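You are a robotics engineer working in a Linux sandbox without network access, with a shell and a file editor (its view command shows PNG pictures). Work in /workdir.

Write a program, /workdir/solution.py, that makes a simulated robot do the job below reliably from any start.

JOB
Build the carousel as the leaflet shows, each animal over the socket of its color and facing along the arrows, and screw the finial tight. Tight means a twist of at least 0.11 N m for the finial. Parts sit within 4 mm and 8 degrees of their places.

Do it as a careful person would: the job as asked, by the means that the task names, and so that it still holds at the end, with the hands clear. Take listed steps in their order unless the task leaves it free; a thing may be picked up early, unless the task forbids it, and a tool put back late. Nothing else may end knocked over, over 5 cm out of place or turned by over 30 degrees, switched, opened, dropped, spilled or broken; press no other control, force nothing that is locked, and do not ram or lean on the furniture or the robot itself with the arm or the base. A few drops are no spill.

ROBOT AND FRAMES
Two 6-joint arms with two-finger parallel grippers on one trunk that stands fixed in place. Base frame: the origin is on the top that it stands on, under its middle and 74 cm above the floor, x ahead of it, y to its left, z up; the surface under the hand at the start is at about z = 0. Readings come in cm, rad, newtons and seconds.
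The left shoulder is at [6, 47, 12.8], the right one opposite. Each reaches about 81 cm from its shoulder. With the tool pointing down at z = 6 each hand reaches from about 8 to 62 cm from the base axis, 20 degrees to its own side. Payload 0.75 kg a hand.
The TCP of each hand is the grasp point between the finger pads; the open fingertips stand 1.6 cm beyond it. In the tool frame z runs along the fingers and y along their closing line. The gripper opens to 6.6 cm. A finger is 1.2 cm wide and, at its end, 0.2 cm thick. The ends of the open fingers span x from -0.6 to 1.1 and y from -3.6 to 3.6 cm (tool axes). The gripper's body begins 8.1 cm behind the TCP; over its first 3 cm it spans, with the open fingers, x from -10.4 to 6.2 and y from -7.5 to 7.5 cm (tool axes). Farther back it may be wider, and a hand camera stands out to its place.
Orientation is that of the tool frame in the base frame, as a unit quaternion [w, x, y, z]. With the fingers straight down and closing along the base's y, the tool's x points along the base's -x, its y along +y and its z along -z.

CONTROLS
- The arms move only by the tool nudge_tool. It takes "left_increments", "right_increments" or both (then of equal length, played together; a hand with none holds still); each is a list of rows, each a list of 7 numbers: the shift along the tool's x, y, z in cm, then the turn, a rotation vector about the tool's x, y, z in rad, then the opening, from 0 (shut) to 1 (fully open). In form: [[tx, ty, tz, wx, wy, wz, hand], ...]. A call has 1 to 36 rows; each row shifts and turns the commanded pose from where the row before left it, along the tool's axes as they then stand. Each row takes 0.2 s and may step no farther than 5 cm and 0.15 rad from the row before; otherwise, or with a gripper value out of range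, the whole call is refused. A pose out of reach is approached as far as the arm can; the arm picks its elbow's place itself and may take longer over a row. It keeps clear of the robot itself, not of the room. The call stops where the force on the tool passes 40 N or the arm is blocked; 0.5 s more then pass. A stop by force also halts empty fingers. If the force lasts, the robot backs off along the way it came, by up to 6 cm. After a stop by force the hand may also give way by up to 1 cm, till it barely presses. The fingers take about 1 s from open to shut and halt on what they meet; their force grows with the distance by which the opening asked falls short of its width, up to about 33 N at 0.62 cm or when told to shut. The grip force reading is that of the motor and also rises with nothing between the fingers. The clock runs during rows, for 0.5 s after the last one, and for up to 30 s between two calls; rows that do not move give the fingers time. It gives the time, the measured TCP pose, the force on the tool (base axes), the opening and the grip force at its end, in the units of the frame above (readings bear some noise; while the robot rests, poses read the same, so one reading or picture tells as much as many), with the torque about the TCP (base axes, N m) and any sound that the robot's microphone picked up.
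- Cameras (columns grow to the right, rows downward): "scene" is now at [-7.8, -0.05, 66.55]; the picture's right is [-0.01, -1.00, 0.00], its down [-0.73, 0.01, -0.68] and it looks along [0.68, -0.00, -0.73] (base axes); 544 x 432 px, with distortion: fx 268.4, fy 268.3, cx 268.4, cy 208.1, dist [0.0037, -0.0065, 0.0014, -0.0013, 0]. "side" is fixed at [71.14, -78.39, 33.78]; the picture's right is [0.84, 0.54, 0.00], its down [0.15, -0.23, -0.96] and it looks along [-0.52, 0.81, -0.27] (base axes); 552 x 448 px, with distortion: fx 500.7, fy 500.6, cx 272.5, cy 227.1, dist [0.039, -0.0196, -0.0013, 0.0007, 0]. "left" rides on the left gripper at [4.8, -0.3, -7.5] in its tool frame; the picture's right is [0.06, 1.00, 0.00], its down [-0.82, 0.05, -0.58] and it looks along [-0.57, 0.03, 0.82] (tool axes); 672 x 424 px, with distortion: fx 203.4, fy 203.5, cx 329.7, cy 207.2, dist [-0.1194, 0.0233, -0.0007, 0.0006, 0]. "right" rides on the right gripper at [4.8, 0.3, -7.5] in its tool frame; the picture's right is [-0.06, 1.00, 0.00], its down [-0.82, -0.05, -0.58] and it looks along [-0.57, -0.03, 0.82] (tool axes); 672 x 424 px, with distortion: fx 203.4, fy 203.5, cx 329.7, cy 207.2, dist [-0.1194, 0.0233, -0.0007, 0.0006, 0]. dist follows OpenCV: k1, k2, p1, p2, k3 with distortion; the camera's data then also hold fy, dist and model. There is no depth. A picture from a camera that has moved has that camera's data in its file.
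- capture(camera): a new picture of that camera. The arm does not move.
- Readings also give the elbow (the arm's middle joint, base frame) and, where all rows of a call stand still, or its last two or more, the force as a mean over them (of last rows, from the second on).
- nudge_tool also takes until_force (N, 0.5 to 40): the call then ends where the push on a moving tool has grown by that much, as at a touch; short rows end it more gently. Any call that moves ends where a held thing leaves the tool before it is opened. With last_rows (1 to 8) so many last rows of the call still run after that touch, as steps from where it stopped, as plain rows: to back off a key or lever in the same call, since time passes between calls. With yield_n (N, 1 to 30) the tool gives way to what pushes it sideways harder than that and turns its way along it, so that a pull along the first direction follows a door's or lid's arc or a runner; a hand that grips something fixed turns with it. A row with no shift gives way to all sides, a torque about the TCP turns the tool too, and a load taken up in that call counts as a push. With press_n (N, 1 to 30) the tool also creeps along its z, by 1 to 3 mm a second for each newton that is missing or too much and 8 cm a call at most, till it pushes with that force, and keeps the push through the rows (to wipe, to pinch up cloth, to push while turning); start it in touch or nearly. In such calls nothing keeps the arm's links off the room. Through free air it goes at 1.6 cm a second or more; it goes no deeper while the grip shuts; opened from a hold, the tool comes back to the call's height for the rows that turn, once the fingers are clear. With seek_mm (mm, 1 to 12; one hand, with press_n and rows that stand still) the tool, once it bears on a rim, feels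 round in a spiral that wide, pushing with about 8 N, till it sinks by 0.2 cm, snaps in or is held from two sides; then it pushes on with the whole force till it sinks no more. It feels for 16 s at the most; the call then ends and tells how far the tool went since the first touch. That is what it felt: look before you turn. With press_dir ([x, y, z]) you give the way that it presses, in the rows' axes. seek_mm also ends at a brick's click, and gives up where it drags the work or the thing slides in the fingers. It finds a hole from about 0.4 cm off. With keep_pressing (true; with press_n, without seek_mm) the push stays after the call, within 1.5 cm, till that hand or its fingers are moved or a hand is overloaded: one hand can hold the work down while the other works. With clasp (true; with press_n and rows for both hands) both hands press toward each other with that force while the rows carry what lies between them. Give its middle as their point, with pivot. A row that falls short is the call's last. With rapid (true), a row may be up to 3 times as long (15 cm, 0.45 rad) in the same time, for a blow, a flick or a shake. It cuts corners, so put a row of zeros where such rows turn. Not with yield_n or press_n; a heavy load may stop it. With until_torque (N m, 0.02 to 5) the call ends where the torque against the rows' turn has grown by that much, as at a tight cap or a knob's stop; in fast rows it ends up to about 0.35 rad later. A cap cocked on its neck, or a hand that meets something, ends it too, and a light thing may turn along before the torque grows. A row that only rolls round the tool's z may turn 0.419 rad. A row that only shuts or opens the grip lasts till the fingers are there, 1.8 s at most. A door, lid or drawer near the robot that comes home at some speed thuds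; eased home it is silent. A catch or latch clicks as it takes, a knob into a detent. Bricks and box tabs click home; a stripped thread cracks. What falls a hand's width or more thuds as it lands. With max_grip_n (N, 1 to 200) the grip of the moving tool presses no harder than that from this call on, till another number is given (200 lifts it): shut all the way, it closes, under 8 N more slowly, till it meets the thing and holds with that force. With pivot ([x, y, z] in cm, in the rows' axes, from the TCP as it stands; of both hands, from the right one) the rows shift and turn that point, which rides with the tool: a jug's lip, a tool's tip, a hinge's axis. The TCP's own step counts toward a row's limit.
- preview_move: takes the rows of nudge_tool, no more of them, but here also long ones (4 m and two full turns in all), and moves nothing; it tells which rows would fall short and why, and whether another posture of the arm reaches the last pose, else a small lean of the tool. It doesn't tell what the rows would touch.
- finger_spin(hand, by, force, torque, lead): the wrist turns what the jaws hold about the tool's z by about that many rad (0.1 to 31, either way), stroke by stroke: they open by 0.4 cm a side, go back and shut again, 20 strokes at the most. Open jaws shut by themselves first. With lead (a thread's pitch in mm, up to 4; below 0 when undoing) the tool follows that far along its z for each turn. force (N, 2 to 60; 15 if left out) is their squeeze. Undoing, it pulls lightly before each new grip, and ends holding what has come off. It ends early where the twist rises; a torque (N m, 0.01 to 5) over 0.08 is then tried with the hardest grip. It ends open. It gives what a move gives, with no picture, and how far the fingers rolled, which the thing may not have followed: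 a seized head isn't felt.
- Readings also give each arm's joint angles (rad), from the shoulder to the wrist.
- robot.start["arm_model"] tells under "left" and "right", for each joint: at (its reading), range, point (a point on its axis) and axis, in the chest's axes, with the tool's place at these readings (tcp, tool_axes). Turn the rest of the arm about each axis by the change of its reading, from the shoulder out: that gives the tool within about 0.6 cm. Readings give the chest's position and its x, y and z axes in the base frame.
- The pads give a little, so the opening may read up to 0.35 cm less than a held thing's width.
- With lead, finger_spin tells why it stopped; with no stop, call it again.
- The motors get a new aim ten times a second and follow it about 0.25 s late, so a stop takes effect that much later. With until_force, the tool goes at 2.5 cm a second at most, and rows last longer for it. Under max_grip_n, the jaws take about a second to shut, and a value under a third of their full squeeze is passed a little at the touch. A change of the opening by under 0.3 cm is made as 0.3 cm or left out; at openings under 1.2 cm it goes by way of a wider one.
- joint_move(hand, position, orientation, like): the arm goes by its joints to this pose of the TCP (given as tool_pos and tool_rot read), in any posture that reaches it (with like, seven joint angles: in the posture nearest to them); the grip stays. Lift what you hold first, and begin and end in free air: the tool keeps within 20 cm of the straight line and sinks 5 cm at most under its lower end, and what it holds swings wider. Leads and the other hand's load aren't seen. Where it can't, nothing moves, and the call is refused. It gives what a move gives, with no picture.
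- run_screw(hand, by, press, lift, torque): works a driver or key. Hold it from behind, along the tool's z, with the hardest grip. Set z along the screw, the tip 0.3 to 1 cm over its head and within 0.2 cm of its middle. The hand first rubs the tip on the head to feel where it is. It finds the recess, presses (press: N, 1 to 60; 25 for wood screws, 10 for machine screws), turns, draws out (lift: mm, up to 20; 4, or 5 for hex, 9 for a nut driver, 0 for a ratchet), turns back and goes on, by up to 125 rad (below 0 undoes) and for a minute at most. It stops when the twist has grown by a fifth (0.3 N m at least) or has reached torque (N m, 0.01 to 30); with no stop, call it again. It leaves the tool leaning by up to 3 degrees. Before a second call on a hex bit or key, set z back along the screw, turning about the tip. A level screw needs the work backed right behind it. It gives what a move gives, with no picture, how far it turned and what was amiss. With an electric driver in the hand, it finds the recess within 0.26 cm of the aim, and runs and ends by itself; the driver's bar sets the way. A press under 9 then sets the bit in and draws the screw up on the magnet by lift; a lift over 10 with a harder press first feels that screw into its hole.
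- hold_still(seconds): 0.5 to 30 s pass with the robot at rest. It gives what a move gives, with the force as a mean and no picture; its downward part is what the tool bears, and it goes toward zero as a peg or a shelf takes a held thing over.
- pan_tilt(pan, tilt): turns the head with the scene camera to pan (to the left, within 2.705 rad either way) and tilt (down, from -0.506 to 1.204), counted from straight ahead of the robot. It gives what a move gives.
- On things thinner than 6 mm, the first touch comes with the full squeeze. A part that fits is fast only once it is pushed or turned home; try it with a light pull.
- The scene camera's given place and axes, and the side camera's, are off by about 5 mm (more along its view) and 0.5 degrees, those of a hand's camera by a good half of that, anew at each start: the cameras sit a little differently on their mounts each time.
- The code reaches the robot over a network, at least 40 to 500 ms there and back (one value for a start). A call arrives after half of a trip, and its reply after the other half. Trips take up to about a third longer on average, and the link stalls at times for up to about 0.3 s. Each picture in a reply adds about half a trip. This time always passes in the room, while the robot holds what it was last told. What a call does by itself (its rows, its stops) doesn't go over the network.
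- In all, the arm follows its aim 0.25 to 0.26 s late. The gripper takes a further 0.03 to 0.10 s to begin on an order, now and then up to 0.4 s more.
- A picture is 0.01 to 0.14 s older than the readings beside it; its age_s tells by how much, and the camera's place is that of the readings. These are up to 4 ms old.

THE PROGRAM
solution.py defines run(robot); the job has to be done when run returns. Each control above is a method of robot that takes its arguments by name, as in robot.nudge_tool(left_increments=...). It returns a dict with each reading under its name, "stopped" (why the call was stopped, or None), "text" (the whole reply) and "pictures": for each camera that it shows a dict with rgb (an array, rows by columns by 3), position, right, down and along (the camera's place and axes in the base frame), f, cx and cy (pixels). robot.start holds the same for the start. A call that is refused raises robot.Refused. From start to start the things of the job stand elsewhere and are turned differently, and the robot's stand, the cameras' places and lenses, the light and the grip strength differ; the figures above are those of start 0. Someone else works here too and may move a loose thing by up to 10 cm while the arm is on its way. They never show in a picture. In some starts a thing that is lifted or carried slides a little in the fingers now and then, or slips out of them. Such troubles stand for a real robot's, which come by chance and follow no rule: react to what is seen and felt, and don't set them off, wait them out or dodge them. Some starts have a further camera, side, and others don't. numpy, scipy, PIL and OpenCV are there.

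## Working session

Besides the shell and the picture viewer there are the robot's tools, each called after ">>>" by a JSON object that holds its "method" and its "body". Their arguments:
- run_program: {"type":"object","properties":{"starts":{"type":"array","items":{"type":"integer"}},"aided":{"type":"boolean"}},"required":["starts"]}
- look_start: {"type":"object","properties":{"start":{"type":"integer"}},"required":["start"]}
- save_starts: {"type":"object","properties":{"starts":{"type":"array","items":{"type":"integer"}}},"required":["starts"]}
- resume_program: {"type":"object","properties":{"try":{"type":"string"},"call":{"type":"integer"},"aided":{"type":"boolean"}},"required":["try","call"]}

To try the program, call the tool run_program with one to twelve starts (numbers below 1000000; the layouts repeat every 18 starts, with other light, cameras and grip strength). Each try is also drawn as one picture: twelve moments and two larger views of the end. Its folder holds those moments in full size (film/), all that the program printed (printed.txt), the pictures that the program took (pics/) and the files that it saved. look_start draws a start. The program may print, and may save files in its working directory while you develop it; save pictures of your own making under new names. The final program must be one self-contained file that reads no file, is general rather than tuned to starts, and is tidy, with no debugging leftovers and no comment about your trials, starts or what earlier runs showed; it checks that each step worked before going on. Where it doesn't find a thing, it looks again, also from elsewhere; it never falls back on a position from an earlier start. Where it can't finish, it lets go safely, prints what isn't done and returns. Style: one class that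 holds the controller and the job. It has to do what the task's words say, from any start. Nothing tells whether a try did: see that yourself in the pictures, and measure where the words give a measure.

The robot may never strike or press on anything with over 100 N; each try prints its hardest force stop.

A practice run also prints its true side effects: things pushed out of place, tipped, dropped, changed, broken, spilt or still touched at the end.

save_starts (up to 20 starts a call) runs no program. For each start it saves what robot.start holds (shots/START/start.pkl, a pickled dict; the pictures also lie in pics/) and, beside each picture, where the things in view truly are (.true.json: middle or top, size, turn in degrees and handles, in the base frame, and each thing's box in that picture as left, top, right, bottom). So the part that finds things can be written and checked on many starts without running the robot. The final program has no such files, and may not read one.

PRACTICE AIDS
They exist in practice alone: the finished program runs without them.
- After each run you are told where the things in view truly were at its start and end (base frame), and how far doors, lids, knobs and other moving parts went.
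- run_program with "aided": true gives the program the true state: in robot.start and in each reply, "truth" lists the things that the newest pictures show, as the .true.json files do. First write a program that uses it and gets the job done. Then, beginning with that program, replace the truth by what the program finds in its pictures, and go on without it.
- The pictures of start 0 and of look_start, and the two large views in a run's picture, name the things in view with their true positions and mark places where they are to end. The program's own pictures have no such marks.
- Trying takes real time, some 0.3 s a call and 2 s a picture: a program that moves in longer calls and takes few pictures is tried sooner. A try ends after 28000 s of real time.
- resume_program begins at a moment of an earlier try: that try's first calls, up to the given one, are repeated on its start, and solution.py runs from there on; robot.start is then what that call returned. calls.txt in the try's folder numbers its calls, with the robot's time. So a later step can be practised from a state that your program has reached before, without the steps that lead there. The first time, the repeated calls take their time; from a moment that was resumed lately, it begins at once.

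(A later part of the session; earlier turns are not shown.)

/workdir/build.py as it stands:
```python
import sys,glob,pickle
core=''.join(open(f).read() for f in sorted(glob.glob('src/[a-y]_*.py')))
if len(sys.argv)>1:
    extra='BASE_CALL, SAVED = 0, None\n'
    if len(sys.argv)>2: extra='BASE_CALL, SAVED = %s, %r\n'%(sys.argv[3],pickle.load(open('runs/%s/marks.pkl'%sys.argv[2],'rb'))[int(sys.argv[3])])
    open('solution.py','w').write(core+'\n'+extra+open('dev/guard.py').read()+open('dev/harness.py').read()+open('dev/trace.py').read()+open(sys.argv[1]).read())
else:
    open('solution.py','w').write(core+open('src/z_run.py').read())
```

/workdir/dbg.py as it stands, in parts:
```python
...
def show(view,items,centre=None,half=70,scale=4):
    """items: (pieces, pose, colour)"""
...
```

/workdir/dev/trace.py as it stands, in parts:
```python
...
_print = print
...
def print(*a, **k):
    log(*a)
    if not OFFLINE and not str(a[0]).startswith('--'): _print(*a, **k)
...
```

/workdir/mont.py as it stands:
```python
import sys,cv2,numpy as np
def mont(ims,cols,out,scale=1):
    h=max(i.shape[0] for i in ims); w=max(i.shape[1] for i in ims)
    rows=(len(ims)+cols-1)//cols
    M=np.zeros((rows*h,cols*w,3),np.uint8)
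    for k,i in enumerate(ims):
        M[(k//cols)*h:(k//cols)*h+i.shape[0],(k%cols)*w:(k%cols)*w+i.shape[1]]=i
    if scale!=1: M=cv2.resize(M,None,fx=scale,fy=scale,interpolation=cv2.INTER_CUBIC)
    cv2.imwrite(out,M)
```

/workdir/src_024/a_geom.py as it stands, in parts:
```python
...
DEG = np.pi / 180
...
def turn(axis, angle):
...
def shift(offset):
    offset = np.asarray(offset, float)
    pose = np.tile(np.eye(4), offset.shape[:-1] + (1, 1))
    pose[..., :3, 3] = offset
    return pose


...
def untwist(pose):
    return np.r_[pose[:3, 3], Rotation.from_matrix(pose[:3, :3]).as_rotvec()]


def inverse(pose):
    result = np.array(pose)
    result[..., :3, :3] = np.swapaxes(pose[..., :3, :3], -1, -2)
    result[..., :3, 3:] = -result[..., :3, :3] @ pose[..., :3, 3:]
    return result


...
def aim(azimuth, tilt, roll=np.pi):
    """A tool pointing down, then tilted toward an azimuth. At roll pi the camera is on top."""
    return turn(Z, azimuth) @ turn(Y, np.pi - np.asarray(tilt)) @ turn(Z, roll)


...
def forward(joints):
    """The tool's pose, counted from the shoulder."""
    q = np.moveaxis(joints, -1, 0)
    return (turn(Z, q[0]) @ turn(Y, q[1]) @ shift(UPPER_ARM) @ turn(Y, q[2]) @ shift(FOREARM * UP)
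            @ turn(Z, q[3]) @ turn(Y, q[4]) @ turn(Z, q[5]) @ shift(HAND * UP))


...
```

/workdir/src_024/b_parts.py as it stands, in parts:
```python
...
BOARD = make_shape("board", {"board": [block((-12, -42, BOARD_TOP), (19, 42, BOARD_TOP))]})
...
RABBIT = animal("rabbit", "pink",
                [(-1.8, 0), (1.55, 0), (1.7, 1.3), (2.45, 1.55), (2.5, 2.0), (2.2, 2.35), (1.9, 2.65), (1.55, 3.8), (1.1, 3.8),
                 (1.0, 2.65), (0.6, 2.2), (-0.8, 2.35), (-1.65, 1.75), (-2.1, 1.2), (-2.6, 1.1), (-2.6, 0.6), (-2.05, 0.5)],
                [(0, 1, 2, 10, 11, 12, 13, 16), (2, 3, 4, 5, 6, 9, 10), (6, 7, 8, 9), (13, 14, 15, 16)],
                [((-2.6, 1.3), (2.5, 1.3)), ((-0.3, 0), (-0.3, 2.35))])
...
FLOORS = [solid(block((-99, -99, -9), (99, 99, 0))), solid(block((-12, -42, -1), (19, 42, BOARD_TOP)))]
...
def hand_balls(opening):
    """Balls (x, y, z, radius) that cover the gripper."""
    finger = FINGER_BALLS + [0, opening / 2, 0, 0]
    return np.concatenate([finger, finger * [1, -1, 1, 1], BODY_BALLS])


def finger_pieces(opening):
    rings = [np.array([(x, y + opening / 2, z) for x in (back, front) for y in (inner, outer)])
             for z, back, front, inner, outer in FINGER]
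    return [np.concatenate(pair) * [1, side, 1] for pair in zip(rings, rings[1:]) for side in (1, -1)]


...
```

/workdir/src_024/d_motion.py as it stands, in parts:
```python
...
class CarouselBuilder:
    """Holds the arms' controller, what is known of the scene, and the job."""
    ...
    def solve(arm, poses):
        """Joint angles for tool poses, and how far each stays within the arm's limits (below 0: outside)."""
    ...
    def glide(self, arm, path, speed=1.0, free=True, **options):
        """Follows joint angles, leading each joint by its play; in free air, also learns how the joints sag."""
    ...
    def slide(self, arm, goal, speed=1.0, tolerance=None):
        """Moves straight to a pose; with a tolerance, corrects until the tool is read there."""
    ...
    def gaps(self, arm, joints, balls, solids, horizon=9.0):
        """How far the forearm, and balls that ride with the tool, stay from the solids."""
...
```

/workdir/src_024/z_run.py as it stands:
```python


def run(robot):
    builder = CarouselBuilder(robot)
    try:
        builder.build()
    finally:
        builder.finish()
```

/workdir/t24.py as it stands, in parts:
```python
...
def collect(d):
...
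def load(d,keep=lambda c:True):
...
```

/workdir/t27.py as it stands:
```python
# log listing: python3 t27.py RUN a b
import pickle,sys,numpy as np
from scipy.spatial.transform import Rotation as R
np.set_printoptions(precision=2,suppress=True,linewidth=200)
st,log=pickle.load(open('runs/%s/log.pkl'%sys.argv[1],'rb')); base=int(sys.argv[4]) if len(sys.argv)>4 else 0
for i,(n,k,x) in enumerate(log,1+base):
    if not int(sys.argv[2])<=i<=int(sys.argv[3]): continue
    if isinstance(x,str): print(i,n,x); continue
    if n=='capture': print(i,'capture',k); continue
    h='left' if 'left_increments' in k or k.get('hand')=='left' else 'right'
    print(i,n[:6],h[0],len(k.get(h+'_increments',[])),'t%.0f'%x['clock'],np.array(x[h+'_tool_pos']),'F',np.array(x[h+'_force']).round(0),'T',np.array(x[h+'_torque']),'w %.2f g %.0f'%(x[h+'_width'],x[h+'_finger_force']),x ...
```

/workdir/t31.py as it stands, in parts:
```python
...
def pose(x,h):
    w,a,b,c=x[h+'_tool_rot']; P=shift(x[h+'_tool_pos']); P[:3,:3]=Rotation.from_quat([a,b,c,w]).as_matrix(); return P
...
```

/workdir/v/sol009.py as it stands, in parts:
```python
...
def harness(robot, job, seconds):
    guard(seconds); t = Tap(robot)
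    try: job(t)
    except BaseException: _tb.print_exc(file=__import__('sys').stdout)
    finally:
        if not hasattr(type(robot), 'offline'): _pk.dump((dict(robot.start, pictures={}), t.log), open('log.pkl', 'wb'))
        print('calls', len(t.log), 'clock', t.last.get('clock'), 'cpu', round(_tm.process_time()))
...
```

View /workdir/v/a.png

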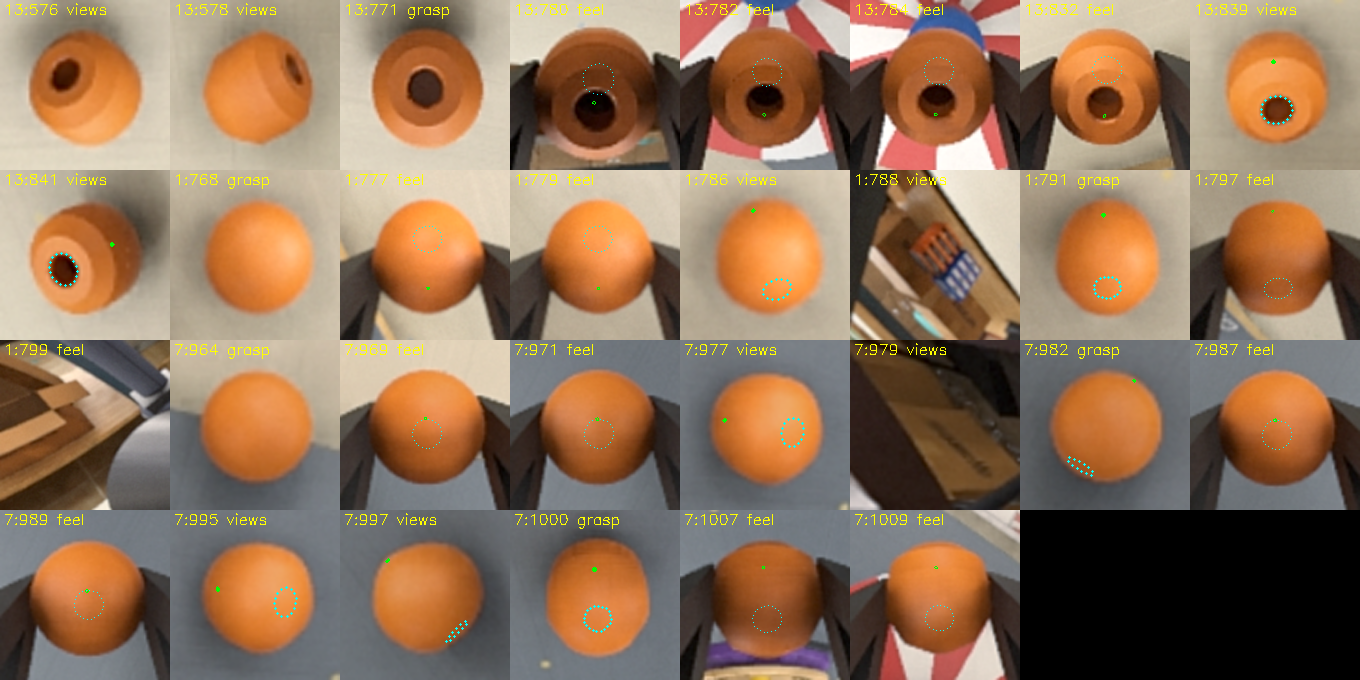

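```bash
cd /workdir && du -sh runs/024_start13/views.pkl; df -h . | tail -1; free -g | head -2; (for r in 2 5 6 8; do timeout 900 python3 -c "import t24; t24.collect('runs/024_start$r')"; done > /tmp/c1.txt 2>&1 &) ; (for r in 11 15 17; do timeout 900 python3 -c "import t24; t24.collect('runs/024_start$r')"; done > /tmp/c2.txt 2>&1 &) ; sleep 1; grep -n -B3 -A14 -m1 "stopped" runs/024_start14/trace.txt | cut -c1-220
```

```text
181M	runs/024_start13/views.pkl
/dev/vda        252G  8.3G   73G  11% /
               total        used        free      shared  buff/cache   available
Mem:               3           0           3           0           0           3
191- sweep 619
192- examine 623 rabbit -> rabbit [-13.2 36.3 0.7] lean 90
193- plan left cost 45.2 w 5.1 tilt 112 at [-13.2 36.3 0.7] lean 90 rest [-19.9 1.2 0.8]
194:Setback: the left arm stopped: stopped in row 1 (left hand): the force on the tool passed its limit at 53 N (the readings are from after the stop); the commanded pose is now the measured one
195-  anchor 630 stopped in row 1 (left hand): the force on the tool passed its limit a 
196--- rabbit pink call 631 t 986.9
197- plan left cost 47.3 w 5.1 tilt 112 at [-13.2 36.3 0.7] lean 90 rest [3.0 25.1 2.0]
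198-Setback: the left arm stopped: stopped in row 1 (left hand): the force on the tool passed its limit at 43 N (the readings are from after the stop); the commanded pose is now the measured one
199-  anchor 641 stopped in row 1 (left hand): the force on the tool passed its limit a 
200--- rabbit pink call 642 t 999.2
201- plan left cost 49.3 w 5.1 tilt 112 at [-13.2 36.3 0.7] lean 90 rest [3.0 25.1 2.0]
202-Setback: the left arm stopped: stopped in row 1 (left hand): the force on the tool passed its limit at 42 N (the readings are from after the stop); the commanded pose is now the measured one
203-  anchor 650 stopped in row 1 (left hand): the force on the tool passed its limit a 
204--- rabbit pink call 651 t 1009.9
205- plan left cost 51.3 w 5.1 tilt 112 at [-13.2 36.3 0.7] lean 90 rest [3.0 25.1 2.0]
206-Setback: the left arm stopped: stopped in row 1 (left hand): the force on the tool passed its limit at 43 N (the readings are from after the stop); the commanded pose is now the measured one
207-  anchor 660 stopped in row 1 (left hand): the force on the tool passed its limit a 
208--- rabbit pink call 661 t 1022.0
```

```bash
cd /workdir && tail -42 runs/024_start10/trace.txt | cut -c1-160; cat dbg.py | head -60
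```

```text
 examine 767 long bead -> None [-17.5 -35.0 0.0] lean 0
 sweep 771
 examine 771 long bead -> None [-17.4 -34.9 0.0] lean 0
 sweep 773
 sweep 775
 sweep 777
 sweep 779
 sweep 782
 sweep 784
 sweep 786
 sweep 788
 examine 790 long bead -> None [-16.5 -35.2 0.0] lean 0
 examine 796 long bead -> None [-5.7 -0.3 6.0] lean 0
Setback: the long bead is not in view
-- long bead blue call 797 t 1497.3
 sweep 798
 examine 800 long bead -> None [-17.5 -35.0 0.0] lean 0
 sweep 804
 examine 804 long bead -> None [-17.4 -34.9 0.0] lean 0
 sweep 806
 sweep 808
 sweep 810
 sweep 812
 sweep 815
 sweep 817
 sweep 819
 sweep 821
 examine 823 long bead -> None [-16.5 -35.2 0.0] lean 0
 examine 829 long bead -> None [-5.7 -0.3 6.0] lean 0
Setback: the long bead is not in view
ABORTED
-- end call 830 t 1563.9
Not done: the long bead at the blue socket
Not done: the rabbit at the pink socket
Not done: the duck at the yellow socket
Not done: the snail at the green socket
Not done: the whale at the blue socket
Not done: the canopy
Not done: the crown ring
Not done: the finial
Not done: screwing the finial tight
calls 831 clock 1571.2 cpu 49
from mont import mont
import cv2,numpy as np
import solution as S
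def show(view,items,centre=None,half=70,scale=4):
    """items: (pieces, pose, colour)"""
    im=(np.clip(view.rgb,0,1)**.8*255).astype(np.uint8)[...,::-1]
    if centre is None: x0=y0=0; x1,y1=im.shape[1],im.shape[0]
    else:
        c=np.int32(np.clip(centre,half,np.array(im.shape[1::-1])-half)); x0,y0=c-half; x1,y1=c+half
    im=cv2.resize(im[y0:y1,x0:x1],None,fx=scale,fy=scale,interpolation=cv2.INTER_CUBIC)
    for pieces,pose,col in items:
        for p in pieces:
            u=S.pixels(view,S.outline(view,S.carry(S.inverse(view.pose)@pose,p),2)[0])
            for a in (u-[x0,y0]+.5)*scale-.5:
                if np.all(np.abs(a)<5000): cv2.circle(im,tuple(np.int32(np.rint(a)).tolist()),1 if scale>2 else 0,col,-1)
    return im
def showfit(view,shape,pose,half=50,scale=4,centre=None,reach=2):
    """model contour (white) and matched edges (green), misses (red)"""
    seen=S.inverse(view.pose)@pose
    if centre is None: centre=S.project(view,[S.spot_of(pose,shape.middle)])[0]
    im=show(view,[],centre,half,scale); c=np.int32(np.clip(centre,half,np.array(view.rgb.shape[1::-1])-half)); o=c-half
    P=lambda u:tuple(np.int32(np.rint((u-o+.5)*scale-.5)).tolist())
    for pts,spots,normals,paint,hollow in S.contours(view,shape,seen):
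        off,good=S.find_edges(view,spots,normals,paint,reach,hollow)
        for u,n,d,g in zip(spots,normals,off,good):
            cv2.circle(im,P(u),1,(255,255,255) if g else (0,0,255),-1)
            if g: cv2.line(im,P(u),P(u+n*d),(0,255,0),1)
    return im
```

```bash
cd /workdir && ls shots | head -30; python3 - <<'E'
import json,glob
for s in (10,14,13,17,8):
    for f in glob.glob(f'shots/{s}/**/*scene.true.json',recursive=True):
        t=json.load(open(f))
        t=t if isinstance(t,list) else t.get('things',t)
        print(s,[ (x.get('name'),x.get('middle') or x.get('top'),x.get('size')) for x in t if any(k in x.get('name','') for k in('long','rabbit','finial'))])
E
grep -n "long bead\|rabbit" runs/024_start10/trace.txt | head -20 | cut -c1-150;  grep -n "rabbit" runs/024_start14/trace.txt | head -8 | cut -c1-150
```

```text
0
1
10
11
12
13
14
15
16
17
2
3
4
5
6
7
8
9
10 [('long bead', None, [1.9, 1.9, 2.8]), ('wooden rabbit', None, [5.1, 1.6, 3.9])]
14 [('long bead', None, [1.9, 1.9, 2.8]), ('wooden rabbit', None, [5.1, 1.6, 3.9])]
13 [('long bead', None, [1.9, 1.9, 2.8]), ('wooden rabbit', None, [5.1, 1.6, 3.9])]
17 [('long bead', None, [1.9, 1.9, 2.8]), ('wooden rabbit', None, [5.1, 1.6, 3.9])]
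8 [('long bead', None, [1.9, 1.9, 2.8]), ('wooden rabbit', None, [5.1, 1.6, 3.9])]
151:-- long bead green call 380 t 681.5
153: examine 385 long bead -> long bead [23.7 -35.6 0.9] lean 90
154: examine 387 long bead -> None [-17.5 -34.9 0.0] lean 0
156: examine 390 long bead -> None [-17.4 -34.9 0.0] lean 0
166: examine 410 long bead -> None [-16.5 -35.2 0.0] lean 0
167: examine 416 long bead -> None [5.9 -0.3 6.0] lean 0
170:-- long bead green call 431 t 776.2
179:  verify long bead [0.7 -0.7 -0.2 0.1 -0.3 -0.2] sh 0.93 cov [0.64 0.82]
180:-- long bead blue call 463 t 830.5
183: examine 467 long bead -> None [-17.4 -34.9 0.0] lean 0
185: examine 470 long bead -> None [-17.5 -34.9 0.0] lean 0
194: examine 489 long bead -> None [-16.5 -35.2 0.0] lean 0
195: examine 495 long bead -> None [-5.7 -0.3 6.0] lean 0
196:Setback: the long bead is not in view
197:-- long bead blue call 496 t 893.7
199: examine 499 long bead -> None [-17.4 -34.9 0.0] lean 0
201: examine 503 long bead -> None [-17.4 -34.9 0.0] lean 0
210: examine 522 long bead -> None [-16.5 -35.2 0.0] lean 0
212: examine 529 long bead -> None [-5.7 -0.3 6.0] lean 0
213:Setback: the long bead is not in view
184:-- rabbit pink call 604 t 941.9
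185: examine 607 rabbit -> None [-15.3 36.3 0.0] lean 0
187: examine 611 rabbit -> None [-15.3 36.3 0.0] lean 0
192: examine 623 rabbit -> rabbit [-13.2 36.3 0.7] lean 90
196:-- rabbit pink call 631 t 986.9
200:-- rabbit pink call 642 t 999.2
204:-- rabbit pink call 651 t 1009.9
208:-- rabbit pink call 661 t 1022.0
```

```bash
cd /workdir && python3 t27.py 024_start14 619 652 | cut -c1-200; ls runs/024_start14 runs/024_start14/film
```

```text
619 capture {'camera': 'left'}
620 nudge_ l 15 t968 [22.48 46.6  12.62] F [5. 2. 2.] T [-0.21  0.15 -0.07] w 6.58 g 0   
621 capture {'camera': 'left'}
622 nudge_ l 29 t974 [18.06 36.83 11.94] F [0. 0. 2.] T [0.12 0.11 0.06] w 6.58 g 0   
623 capture {'camera': 'left'}
624 nudge_ l 7 t980 [20.75 41.21  7.39] F [ 0. -2.  2.] T [ 0.12  0.12 -0.05] w 6.58 g 0   
625 capture {'camera': 'left'}
626 nudge_ l 2 t982 [21.19 41.4   4.14] F [ 1. -1.  3.] T [0.   0.2  0.06] w 6.58 g 0   
627 nudge_ l 1 t983 [20.89 41.16  4.27] F [ 5. -2. -4.] T [-0.04 -0.25 -0.06] w 6.58 g 0   
628 nudge_ l 3 t984 [21.06 41.22  2.56] F [-3. -1. 33.] T [ 1.07 -0.2   0.03] w 6.55 g 0   
629 nudge_ l 1 t985 [21.09 41.19  2.56] F [-0.  0.  4.] T [ 0.02 -0.2   0.05] w 6.58 g 0 stopped in row 1 (left hand): the force on the tool passed its limit at 53 N (the readings are from after the s
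630 joint_ l 0 t986 [21.1  41.18  2.55] F [-5.  0. 18.] T [ 0.78 -0.01  0.1 ] w 6.58 g 0   
631 nudge_ l 2 t987 [21.41 41.04  4.78] F [ 1. -0. -6.] T [-0.08 -0.21 -0.05] w 6.58 g 0   
632 capture {'camera': 'scene'}
633 nudge_ l 1 t991 [20.8  41.08  7.21] F [ 0. -1. -5.] T [-0.02 -0.24 -0.04] w 6.58 g 0   
634 capture {'camera': 'left'}
635 nudge_ l 2 t992 [20.87 41.56  4.17] F [ 1. -2.  3.] T [0.07 0.23 0.03] w 6.58 g 0   
636 nudge_ l 1 t993 [20.95 41.01  4.27] F [ 5. -1. -1.] T [ 0.16  0.19 -0.06] w 6.58 g 0   
637 nudge_ l 1 t994 [21.09 41.29  4.13] F [-5.  2.  0.] T [-0.11 -0.22  0.04] w 6.58 g 0   
638 nudge_ l 3 t995 [20.85 41.08  2.44] F [-1.  0. 23.] T [ 0.81 -0.14 -0.04] w 6.58 g 0   
639 nudge_ l 1 t996 [20.89 41.12  2.4 ] F [-5. -5. 35.] T [ 1.06 -0.31  0.19] w 6.45 g 0   
640 nudge_ l 1 t997 [20.87 41.08  2.4 ] F [-1. -1.  5.] T [ 0.22 -0.27 -0.08] w 6.55 g 0 stopped in row 1 (left hand): the force on the tool passed its limit at 43 N (the readings are from after the s
641 joint_ l 0 t998 [20.85 41.09  2.38] F [-2. -2. 19.] T [ 0.7  -0.06  0.23] w 6.53 g 0   
642 nudge_ l 2 t999 [21.11 41.29  4.53] F [-0. -0. -5.] T [-0.13 -0.21  0.05] w 6.58 g 0   
643 capture {'camera': 'scene'}
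644 nudge_ l 1 t1004 [20.96 41.02  7.14] F [ 0.  0. -5.] T [-0.04 -0.16 -0.06] w 6.58 g 0   
645 capture {'camera': 'left'}
646 nudge_ l 2 t1005 [20.95 41.33  4.2 ] F [ 1. -1.  2.] T [0.06 0.23 0.05] w 6.58 g 0   
647 nudge_ l 2 t1006 [20.89 41.12  2.54] F [ 1. -1. 10.] T [ 0.38  0.09 -0.01] w 6.58 g 0   
648 nudge_ l 1 t1007 [20.94 41.15  2.45] F [-3. -2. 32.] T [ 0.96 -0.25  0.05] w 6.50 g 0   
649 nudge_ l 1 t1008 [20.97 41.09  2.45] F [ 1. -0.  5.] T [ 0.16 -0.15 -0.02] w 6.58 g 0 stopped in row 1 (left hand): the force on the tool passed its limit at 42 N (the readings are from after the 
650 joint_ l 0 t1009 [20.98 41.1   2.43] F [-6.  0. 23.] T [ 0.62 -0.45  0.09] w 6.55 g 0   
651 nudge_ l 2 t1010 [21.01 40.96  4.56] F [ 0. -0. -6.] T [-0.04 -0.19 -0.03] w 6.58 g 0   
652 capture {'camera': 'scene'}
runs/024_start14:
calls.txt
film
film.png
log.pkl
marks.pkl
pics
printed.txt
solution.py
trace.txt
views.pkl

runs/024_start14/film:
00_0s.png
01_49s.png
02_123s.png
03_194s.png
04_288s.png
05_414s.png
06_608s.png
07_738s.png
08_872s.png
09_987s.png
10_1048s.png
11_1110s.png
```

```bash
cd /workdir && python3 - <<'E'
import json,glob,cv2,numpy as np
for s in (10,14):
    for f in glob.glob(f'shots/{s}/**/*scene.true.json',recursive=True):
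        t=json.load(open(f)); t=t if isinstance(t,list) else t.get('things',t)
        print(s,[x for x in t if any(k in x.get('name','') for k in('long','rabbit','finial'))])
a=[cv2.imread(glob.glob(f'shots/{s}/**/*scene.png',recursive=True)[0]) for s in (10,14)]
b=[cv2.imread(sorted(glob.glob(f'runs/024_start{s}/pics/*scene.png'))[-2]) for s in (10,14)]
cv2.imwrite('v/a.png',cv2.resize(np.vstack([np.hstack(a),np.hstack(b)]),None,fx=1.3,fy=1.3))
E
ls runs/024_start14/pics | tail -8
```

```text
10 [{'name': 'long bead', 'centre': [12.5, -35.8, 0.9], 'size': [1.9, 1.9, 2.8], 'yaw': -178.0, 'tilt': 90, 'foot_top_z': [-0.4, 2.1], 'box': [385, 280, 398, 287]}, {'name': 'wooden rabbit', 'centre': [12.6, -3.3, 2.0], 'size': [5.1, 1.6, 3.9], 'yaw': 39.0, 'tilt': 0, 'foot_top_z': [0.0, 3.9], 'box': [268, 279, 285, 298]}]
14 [{'name': 'long bead', 'centre': [16.5, -7.5, 1.4], 'size': [1.9, 1.9, 2.8], 'yaw': -74.0, 'tilt': 0, 'foot_top_z': [0.0, 2.8], 'box': [294, 272, 302, 283]}, {'name': 'wooden rabbit', 'centre': [19.7, 41.7, 0.8], 'size': [5.1, 1.6, 3.9], 'yaw': -115.0, 'tilt': 90, 'foot_top_z': [0.0, 1.6], 'box': [108, 256, 126, 276]}]
756_scene.json
756_scene.png
758_left.json
758_left.png
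769_scene.json
769_scene.png
771_left.json
771_left.png
```

View /workdir/v/a.png

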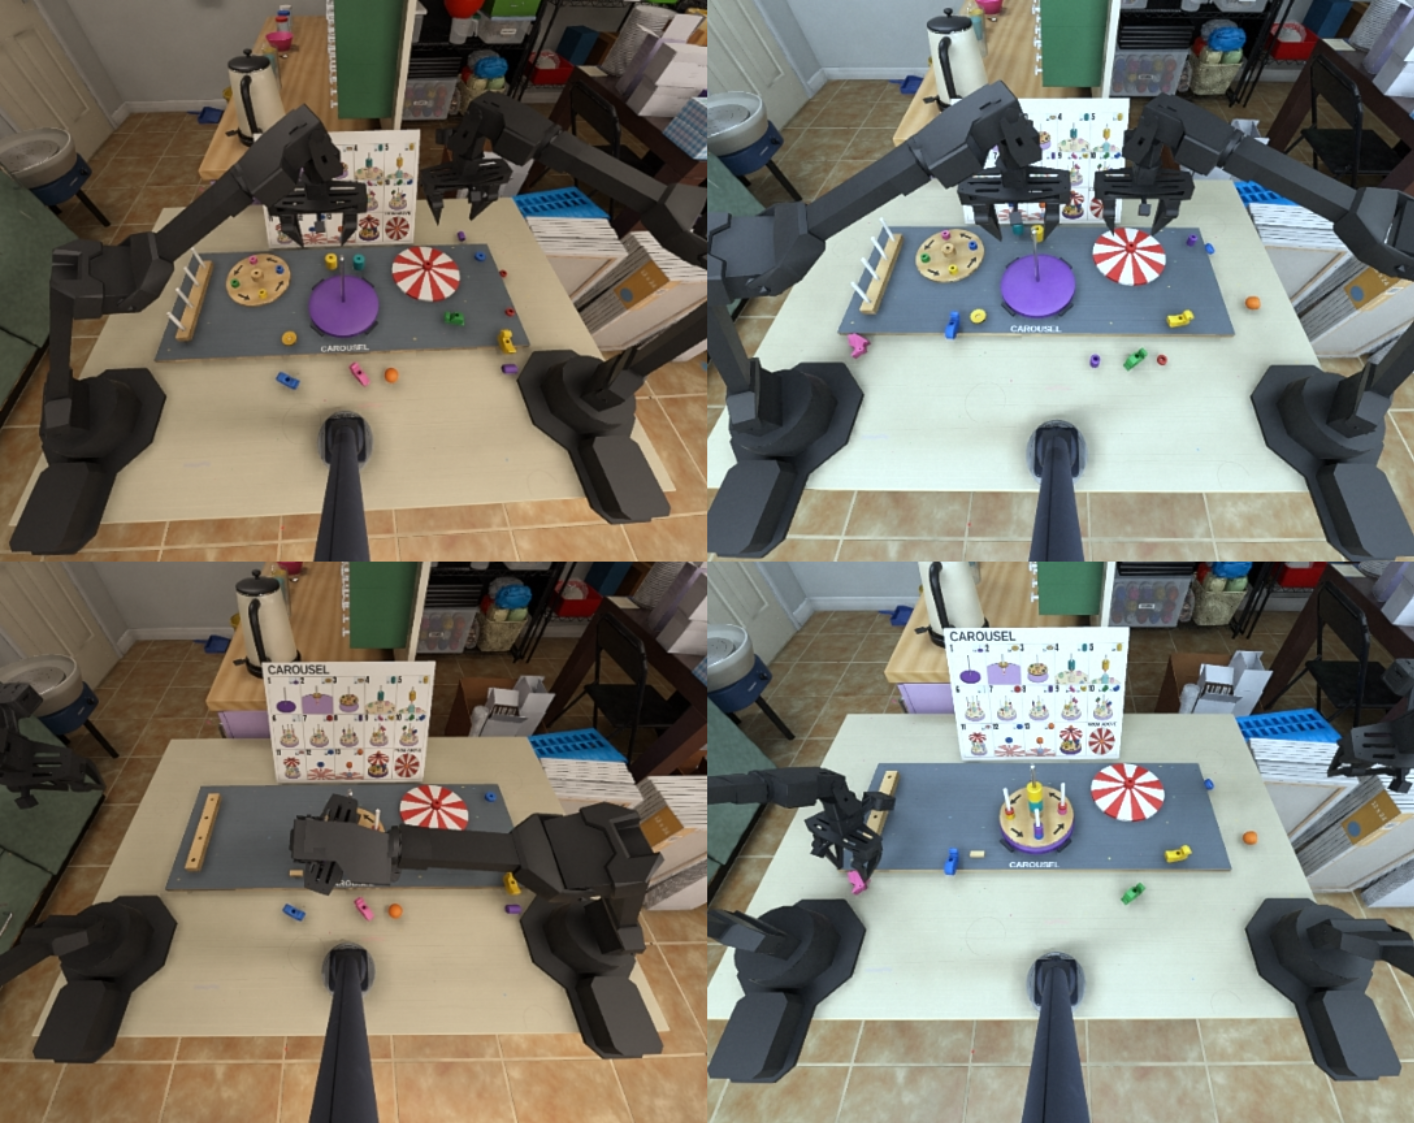

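```bash
cd /workdir && cat /tmp/c1.txt /tmp/c2.txt; cat > t51.py <<'E'
from t24 import *; from dbg import *; from solution import *
V=load('024_start14',lambda c:617<=c<=646)
ims=[]
for c in (621,623,625,634):
    v=V[c]; b=V[634].b; t=next(t for t in b.things if t.shape is RABBIT)
    items=[(RABBIT.pieces,t.pose,(0,255,0)),(BOARD.pieces,np.eye(4),(0,255,255))]
    if c==625:
        tool=b.shunned[-1]; items.append((finger_pieces(6.4),tool,(255,255,0))); print(tool.round(2), t.pose.round(2))
        print('gap floors',b.gaps(v.arm,b.solve(v.arm,tool)[0],hand_balls(6.4),FLOORS).min())
    ims.append(show(v,items,(336,200),190,1.7))
mont(ims,2,'v/a.png')
E
timeout 300 python3 t51.py; cat t48.py; cat t20.py
```

```text
[[ -0.84   0.43  -0.35 -13.6 ]
 [  0.39   0.9    0.16  36.54]
 [  0.38   0.    -0.92   1.75]
 [  0.     0.     0.     1.  ]] [[ -0.43   0.    -0.9  -13.17]
 [ -0.9   -0.     0.43  36.28]
 [ -0.     1.     0.     0.72]
 [  0.     0.     0.     1.  ]]
gap floors -0.03670312183850319
# why is a pick impossible
from t20 import *
def prep(k,name):
    b=world(k)
    for shape,socket in STEPS:
        st=b.station(shape,socket); c=[t for t in b.things if t.shape is shape and not t.seated]
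        if shape.name==name: return b,max(c,key=lambda t:lean_of(t.pose)),st
        th=c[0] if c else b.note(shape,st.seats[0],True)
        th.pose=st.seats[0]; th.seated=True; th.socket=socket
def why(k,name):
    b,th,st=prep(k,name); shape=th.shape; H=holds_of(name); solids=b.solids(th,False)
    print('==',k,name,th.pose[:3,3].round(1),'mid',spot_of(th.pose,shape.middle).round(1),'z->',th.pose[:3,2].round(2))
    tools=(th.pose@twins(shape))[:,None]@inverse(H.poses); W=np.tile(H.widths,(len(tools),1)).ravel(); tools=tools.reshape(-1,4,4)
    ok=(np.abs(tools[:,2,1])<.5)&(tools[:,2,2]<-.5)
    for arm in b.arms:
        j,c=b.stretch(arm,tools,5.0); r=ok&np.isfinite(c)
        for w in np.unique(W[ok]):
            i=np.flatnonzero(r&(W==w)); txt='%s w%.2f holds %d reach %d'%(arm.name,w,(ok&(W==w)).sum(),len(i))
            if len(i):
                balls=hand_balls(min(w+SLACK,WIDEST)); need=np.r_[0.1+0.04*(1.6-balls[:,2]),np.ones(6)]
                G=np.array([(b.gaps(arm,j[i],balls,[s],6.0)-need).min(1) for s in FLOORS+solids]); m=G.min(0); n=m.argmax()
                txt+=' free %d best %.2f by %d at %s %s'%((m>0).sum(),m[n],G[:,n].argmin(),(FLOORS+solids)[G[:,n].argmin()].pose[:3,3].round(),tdesc(arm,tools[i[n]]))
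            print('  ',txt)
if __name__=='__main__':
  for a in sys.argv[1:]:
    k,n=a.split(':'); why(int(k),n)
# planner dry run on layouts with perfect execution
from solution import *
from replay import *
import sys,time
def world(k):
    r=Tap(Ideal(k)); b=CarouselBuilder(r); C=CarouselBuilder.calibrate; CarouselBuilder.calibrate=lambda s,a:None; b.prepare(); CarouselBuilder.calibrate=C
    next(b.surveys()); guesses=b.things; b.things=[]
    T=r.start['truth']; W=b.to_world
    N={'brass washer':[WASHER],'carousel platform':[PLATFORM],'column drum':[TEAL_DRUM,YELLOW_DRUM],'striped canopy':[CANOPY],'crown ring':[RING],'carousel pole':[POLE]*4,'short bead':[SHORT_BEAD]*2,'wooden duck':[DUCK],'long bead':[LONG_BEAD]*2,'wooden whale':[WHALE],'wooden rabbit':[RABBIT],'wooden snail':[SNAIL]}
    w=[t for t in T if t['name']=='brass washer']
    if w: W=shift(np.array([-8.5,12.5,2.2])-w[0]['centre'])
    for t in T:
        if t['name'] not in N: continue
        s=N[t['name']].pop(0)
        R=turn(Z,t['yaw']*DEG)@turn(X,t['tilt']*DEG)
        p=W@shift(t['centre'])@R@shift(-s.middle); p[2,3]+=max(0,-carry(p,s.corners)[:,2].min())
        b.note(s,p,True)
    for g in guesses:
        if all(length(spot_of(t.pose,t.shape.middle)[:2]-g.pose[:2,3])>2.5 for t in b.things) and b.wanted(g.shape): b.note(g.shape,g.pose,True)
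    return b
def tdesc(arm,tool): 
    z=tool[:3,2]; return 'az%4.0f tilt%3.0f %s'%(heading(z)/DEG,np.arccos(-z[2])/DEG,'top' if tool[2,0]>0 else 'low')
def simulate(b,verbose=True):
    for shape,socket in STEPS:
        c=[t for t in b.things if t.shape is shape and not t.seated]; st=b.station(shape,socket)
        if not c: print('missing',shape.name); th=b.note(shape,st.seats[0],True); th.seated=True; th.socket=socket; continue
        th=c[0]; t0=time.time(); txt=''; seat=st.seats[0]; cost=None
        for i in range(4):
            try: p=b.plan(th,st)
            except Setback as e: txt+=' FAIL'; break
            cost=cost or p.cost
            txt+=' [%s w%.1f pick %s'%(p.arm.name[0],p.width,tdesc(p.arm,p.pose@inverse(p.hold)))
            if p.rest is None:
                ent=shift(st.depth*UP)@st.seats@inverse(p.hold); cs,dp=b.lowering_costs(p.arm,st,ent,np.full(len(ent),p.width),b.solids(th,False)); j=(cs+st.costs).argmin(); seat=st.seats[j]
                txt+=' -> %s drop %.1f]'%(tdesc(p.arm,ent[j]),st.depth-dp[j]); break
            txt+=' -> rest %s lean %.0f]'%(p.rest[:2,3].round(),lean_of(p.rest)/DEG); th.pose=p.rest
        if verbose or 'FAIL' in txt or 'rest' in txt or cost>5: print('%-11s %-6s %4.1f %.1fs'%(shape.name,socket or '',cost or -1,time.time()-t0),txt,flush=True)
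        th.pose=seat; th.seated=True; th.socket=socket
if __name__=='__main__':
  for k in sys.argv[2:]:
    print('==',k); simulate(world(int(k)),sys.argv[1]=='v')
```

View /workdir/v/a.png

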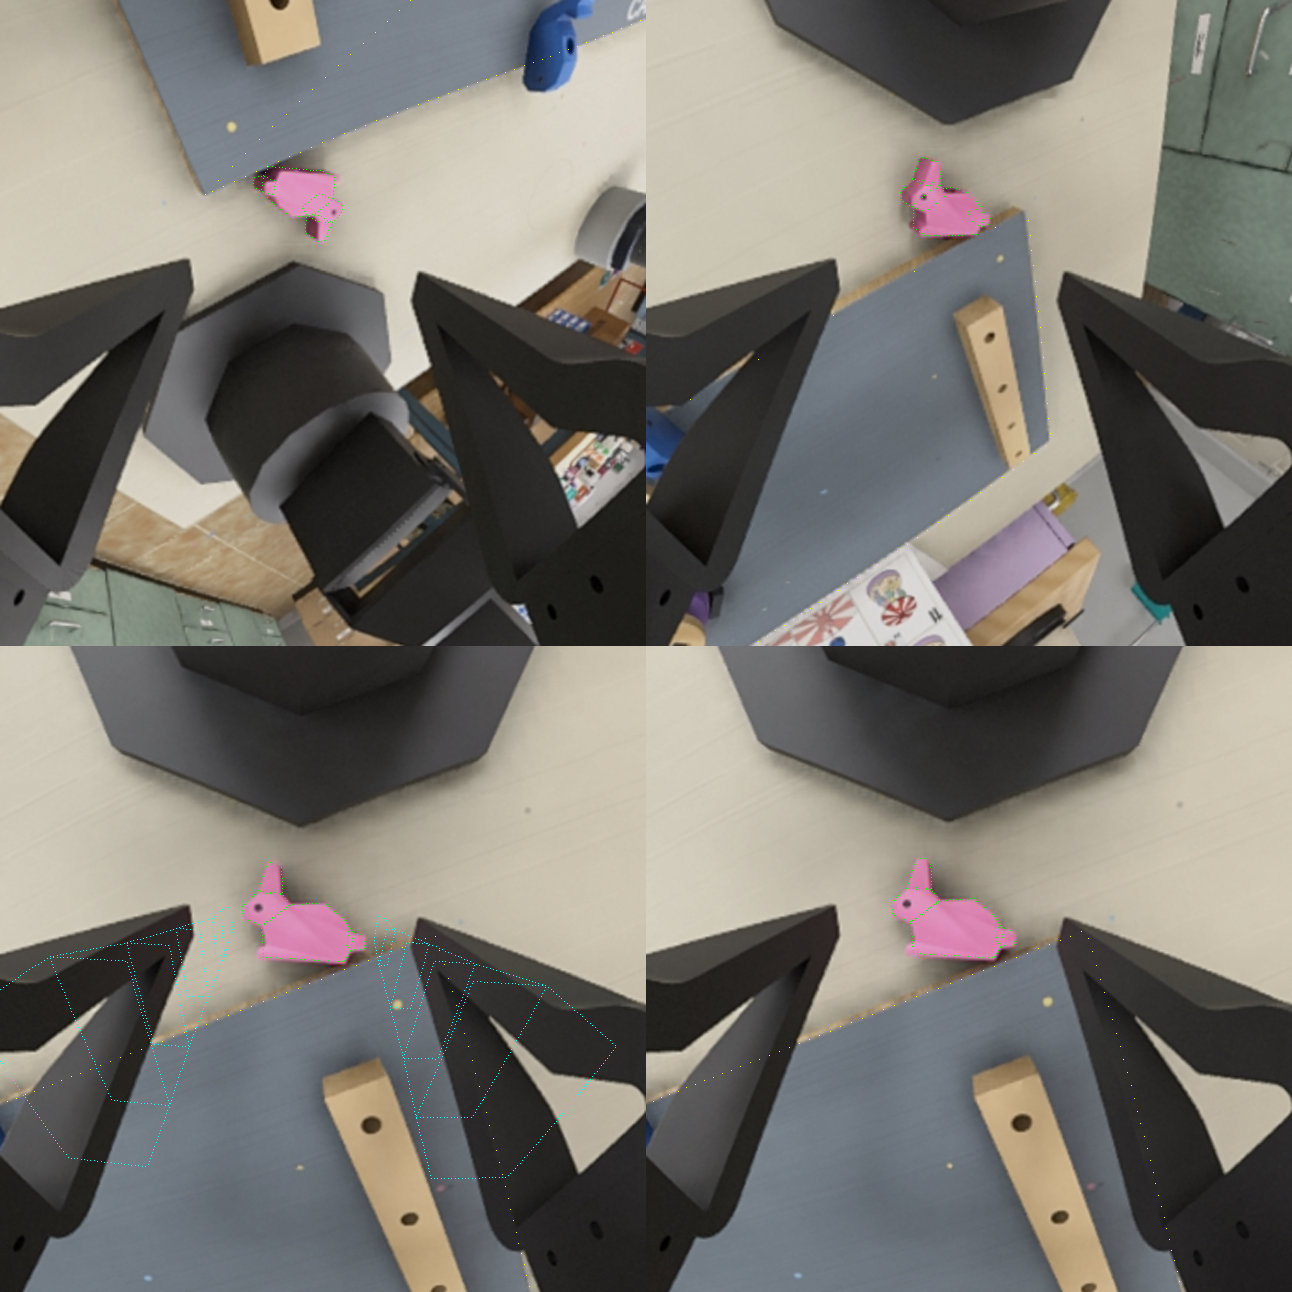

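```bash
cd /workdir && grep -l "preview" dev/*.py *.py 2>/dev/null; cat dev/harness.py | head -50; cat dev/guard.py; grep -rn "PEDESTAL" src_ok023 | head; grep -n "lathe(\[(1[0-9]\|arm.base))" src_ok023/d_motion.py; cat /tmp/c1.txt /tmp/c2.txt; ls runs/024_*/views.pkl
```

```text
# ---- dev harness
import pickle as _pk, traceback as _tb
np.set_printoptions(precision=2, suppress=True, linewidth=200)
class Tap:
    def __init__(s, r): s.r = r; s.log = []; s.start = r.start; s.Refused = r.Refused; s.last = r.start
    def __getattr__(s, a):
        def f(**k):
            try: x = getattr(s.r, a)(**k)
            except s.Refused as e:
                s.log.append((a, k, str(e))); print('REFUSED', a, e); raise
            y = dict(x); y['pictures'] = {n: {u: v for u, v in c.items() if u != 'rgb'} for n, c in x.get('pictures', {}).items()}
            s.log.append((a, k, y))
            if 'clock' in x and 'left_width' in x: s.last = x
            return x
        return f
def harness(robot, job, seconds):
    guard(seconds); t = Tap(robot)
    try: job(t)
    except BaseException: _tb.print_exc(file=__import__('sys').stdout)
    finally:
        if not hasattr(type(robot), 'offline'): _pk.dump((dict(robot.start, pictures={}), t.log), open('log.pkl', 'wb'))
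        print('calls', len(t.log), 'clock', t.last.get('clock'), 'cpu', round(_tm.process_time()))
def snapshot(b):
    """builder state as plain data"""
    idx = lambda t: next((i for i, u in enumerate(b.things) if u is t), None)
    arms = [{k: v for k, v in vars(a).items() if k not in ('view', 'load')} | {'load': idx(a.load)} for a in b.arms]
    things = [dict(vars(t), shape=t.shape.name) for t in b.things]
    rest = {k: v for k, v in vars(b).items() if k not in ('arms', 'things', 'robot') and not callable(v)}
    return _pk.dumps((arms, things, rest))
def restore(r, blob):
    arms, things, rest = _pk.loads(blob); b = CarouselBuilder.__new__(CarouselBuilder); b.robot = r; vars(b).update(rest)
    b.things = [SimpleNamespace(**dict(t, shape=next(s for s in PARTS if s.name == t['shape']))) for t in things]
    b.arms = [SimpleNamespace(**dict(a, load=None if a['load'] is None else b.things[a['load']])) for a in arms]
    return b
MARKS = {}
def mark(b, label):
    n = BASE_CALL + len(b.robot.log); MARKS[n] = snapshot(b); print('--', label, 'call', n, 't', b.robot.last.get('clock'), flush=True)
    if not hasattr(type(b.robot.r), 'offline'): _pk.dump(MARKS, open('marks.pkl', 'wb'))
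import threading as _th, time as _tm, ctypes as _ct, os as _os
def guard(seconds):
    main=_th.get_ident(); t0=_tm.time()
    def watch():
        e=_th.Event(); e.wait(seconds)
        print('WATCHDOG',_tm.time()-t0,flush=True)
        _ct.pythonapi.PyThreadState_SetAsyncExc(_ct.c_ulong(main),_ct.py_object(KeyboardInterrupt))
        e.wait(60); _os._exit(1)
    _th.Thread(target=watch,daemon=True).start()
334:            self.fixtures.append(solid(lathe([(12, -12.8), (12, -10.5)]), True, arm.base))
335:            self.fixtures.append(solid(lathe([(10.6, -12.8), (10.6, 3)]), True, arm.base))
runs/024_start1/views.pkl
runs/024_start10/views.pkl
runs/024_start11/views.pkl
runs/024_start13/views.pkl
runs/024_start14/views.pkl
runs/024_start2/views.pkl
runs/024_start7/views.pkl
```

```bash
cd /workdir && cat > dev/e21.py <<'E'
def job(r):
    b = CarouselBuilder(r); arm = b.arms[0]
    b.slide(arm, shift([-3, 0, 32 - b.tool(arm)[2, 3]]) @ b.tool(arm), speed=4)
    az = -21 * DEG
    def pose(rad, z, way, tilt, roll): return arm.shoulder @ turn(Z, az) @ shift([rad, 0, z - 12.8]) @ aim(way * DEG, tilt * DEG, roll * DEG)
    b.glide(arm, b.solve(arm, pose(24, 20, 0, 0, 180))[0], speed=4)
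    out = []; shown = 0
    for way, tilt, roll in ((0,0,180),(0,0,90),(0,0,10),(180,20,0),(180,20,170),(180,40,0),(90,20,180),(90,40,180),(-90,20,180),(-90,40,180),(90,20,0),(90,40,0),(135,30,180),(135,30,0),(180,20,90),(180,28,90),(0,0,135),(0,0,45)):
        now = forward(arm.command); mid = inverse(arm.shoulder) @ pose(24, 10, way, tilt, roll); res = ''
        goals = [mid] + [inverse(arm.shoulder) @ pose(rad, 2, way, tilt, roll) for rad in np.arange(24, 7.9, -1.0)]
        P = np.array([now] + goals)
        rows = [[*map(float, untwist(s)), 0.6] for s in inverse(P[:-1]) @ P[1:]]
        try: t = r.preview_move(left_increments=rows)['text']
        except r.Refused as e: t = str(e)
        _print(way, tilt, roll, t[:420].replace('\n', ' '))
def run(robot): harness(robot, job, 600)
E
python3 build.py dev/e21.py
```

```text
(no output)
```

>>> {"method": "run_program", "body": {"starts": [14], "aided": true}}

```text
start 14: the program ran to its end; ended at 9 s after 21 calls; force stops 0; side effects: none; picture: runs/025_start14/film.png
truly, at the start (base frame, cm): brass washer middle [26.0, 17.0, 2.2], turned -90.0 degrees; carousel platform middle [43.5, 26.5, 2.7], turned -70.0 degrees; column drum middle [51.7, 10.4, 3.0], turned 164.0 degrees; column drum middle [49.3, 5.2, 3.0], turned 105.0 degrees; striped canopy middle [43.5, -17.5, 3.3], turned -90.0 degrees; crown ring middle [46.1, -38.3, 1.3], turned 94.0 degrees; carousel pole middle [29.0, 41.0, 5.8], turned -90.0 degrees; short bead middle [17.2, -21.1, 0.6], turned 140.0 degrees; wooden duck middle [25.2, -25.8, 3.1], turned -80.0 degrees; carousel pole middle [35.0, 41.0, 5.8], turned -90.0 degrees; long bead middle [16.5, -7.5, 1.4], turned -74.0 degrees; wooden whale middle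 [23.5, 21.8, 2.8], turned 175.0 degrees; carousel pole middle [41.0, 41.0, 5.8], turned -90.0 degrees; short bead middle [58.2, -29.3, 0.6], turned 62.0 degrees; wooden rabbit middle [19.7, 41.7, 0.8], turned -115.0 degrees; carousel pole middle [47.0, 41.0, 5.8], turned -90.0 degrees
truly, at the end (base frame, cm): brass washer middle [26.0, 17.0, 2.2], turned -90.0 degrees; carousel platform middle [43.5, 26.5, 2.7], turned -70.0 degrees; column drum middle [51.7, 10.4, 3.0], turned 164.0 degrees; column drum middle [49.3, 5.2, 3.0], turned 105.0 degrees; striped canopy middle [43.5, -17.5, 3.3], turned -90.0 degrees; crown ring middle [46.1, -38.3, 1.3], turned 94.0 degrees; carousel pole middle [29.0, 41.0, 5.8], turned -90.0 degrees; short bead middle [17.2, -21.1, 0.6], turned 140.0 degrees; wooden duck middle [25.2, -25.8, 3.1], turned -80.0 degrees; carousel pole middle [35.0, 41.0, 5.8], turned -90.0 degrees; long bead middle [16.5, -7.5, 1.4], turned -74.0 degrees; wooden whale middle [23.5, 21.8, 2.8], turned 175.0 degrees; carousel pole middle [41.0, 41.0, 5.8], turned -90.0 degrees; short bead middle [58.2, -29.3, 0.6], turned 62.0 degrees; wooden rabbit middle [19.7, 41.7, 0.8], turned -115.0 degrees; carousel pole middle [47.0, 41.0, 5.8], turned -90.0 degrees
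joint 6 at its end (1 is at the shoulder); short by 10.6 cm and 1.658 rad; no clear posture reaches the last pose from here)
90 40 180 left hand would fall short: row 1, 2, 3, 4, 5, 6, 7, 8, 9, 10, 11, 12, 13, 14, 15, 16, 17, 18 (row 1: joint 6 at its end (1 is at the shoulder); short by 10.6 cm and 1.728 rad; no clear posture reaches the last pose from here)
-90 20 180 left hand would fall short: row 9, 10, 11, 12, 13, 14, 15, 16, 17, 18 (row 9: the arm would meet the robot's body; short by 0.7 cm and 0.0 rad; no clear posture reaches the last pose from here)
-90 40 180 left hand would fall short: row 9, 10, 11, 12, 13, 14, 15, 16, 17, 18 (row 9: the arm would meet the robot's body; short by 0.5 cm and 0.0 rad; no clear posture reaches the last pose from here)
90 20 0 left hand would fall short: row 9, 10, 11, 12, 13, 14, 15, 16, 17, 18 (row 9: the arm would meet the robot's body; short by 1.2 cm and 0.0 rad; no clear posture reaches the last pose from here)
90 40 0 left hand would fall short: row 8, 9, 10, 11, 12, 13, 14, 15, 16, 17, 18 (row 8: the arm would meet the robot's body; short by 0.4 cm and 0.0 rad; no clear posture reaches the last pose from here)
135 30 180 left hand would fall short: row 1, 2, 3, 4, 5, 6, 7, 8, 9, 10, 11, 12, 13, 14, 15, 16, 17, 18 (row 1: joint 6 at its end (1 is at the shoulder); short by 10.7 cm and 2.443 rad; no clear posture reaches the last pose from here)
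135 30 0 left hand would fall short: row 12, 13, 14, 15, 16, 17, 18 (row 12: the arm would meet the robot's body; short by 1.1 cm and 0.0 rad; no clear posture reaches the last pose from here)
180 20 90 left hand would fall short: row 11, 12, 13, 14, 15, 16, 17, 18 (row 11: the arm would meet the robot's body; short by 0.9 cm and 0.0 rad; no clear posture reaches the last pose from here)
180 28 90 left hand would fall short: row 11, 12, 13, 14, 15, 16, 17, 18 (row 11: the arm would meet the robot's body; short by 0.5 cm and 0.0 rad; no clear posture reaches the last pose from here)
0 0 135 left hand would fall short: row 1, 2, 3, 4, 5, 6, 7, 8, 9, 10, 11, 12, 13, 14, 15, 16, 17, 18 (row 1: joint 6 at its end (1 is at the shoulder); short by 10.5 cm and 0.855 rad; no clear posture reaches the last pose from here)
0 0 45 left hand would fall short: row 1, 2, 3, 4, 5, 6, 7, 8, 9, 10, 11, 12, 13, 14, 15, 16, 17, 18 (row 1: joint 6 at its end (1 is at the shoulder); short by 10.7 cm and 2.426 rad; no clear posture reaches the last pose from here)
calls 21 clock 6.5 cpu 1
```

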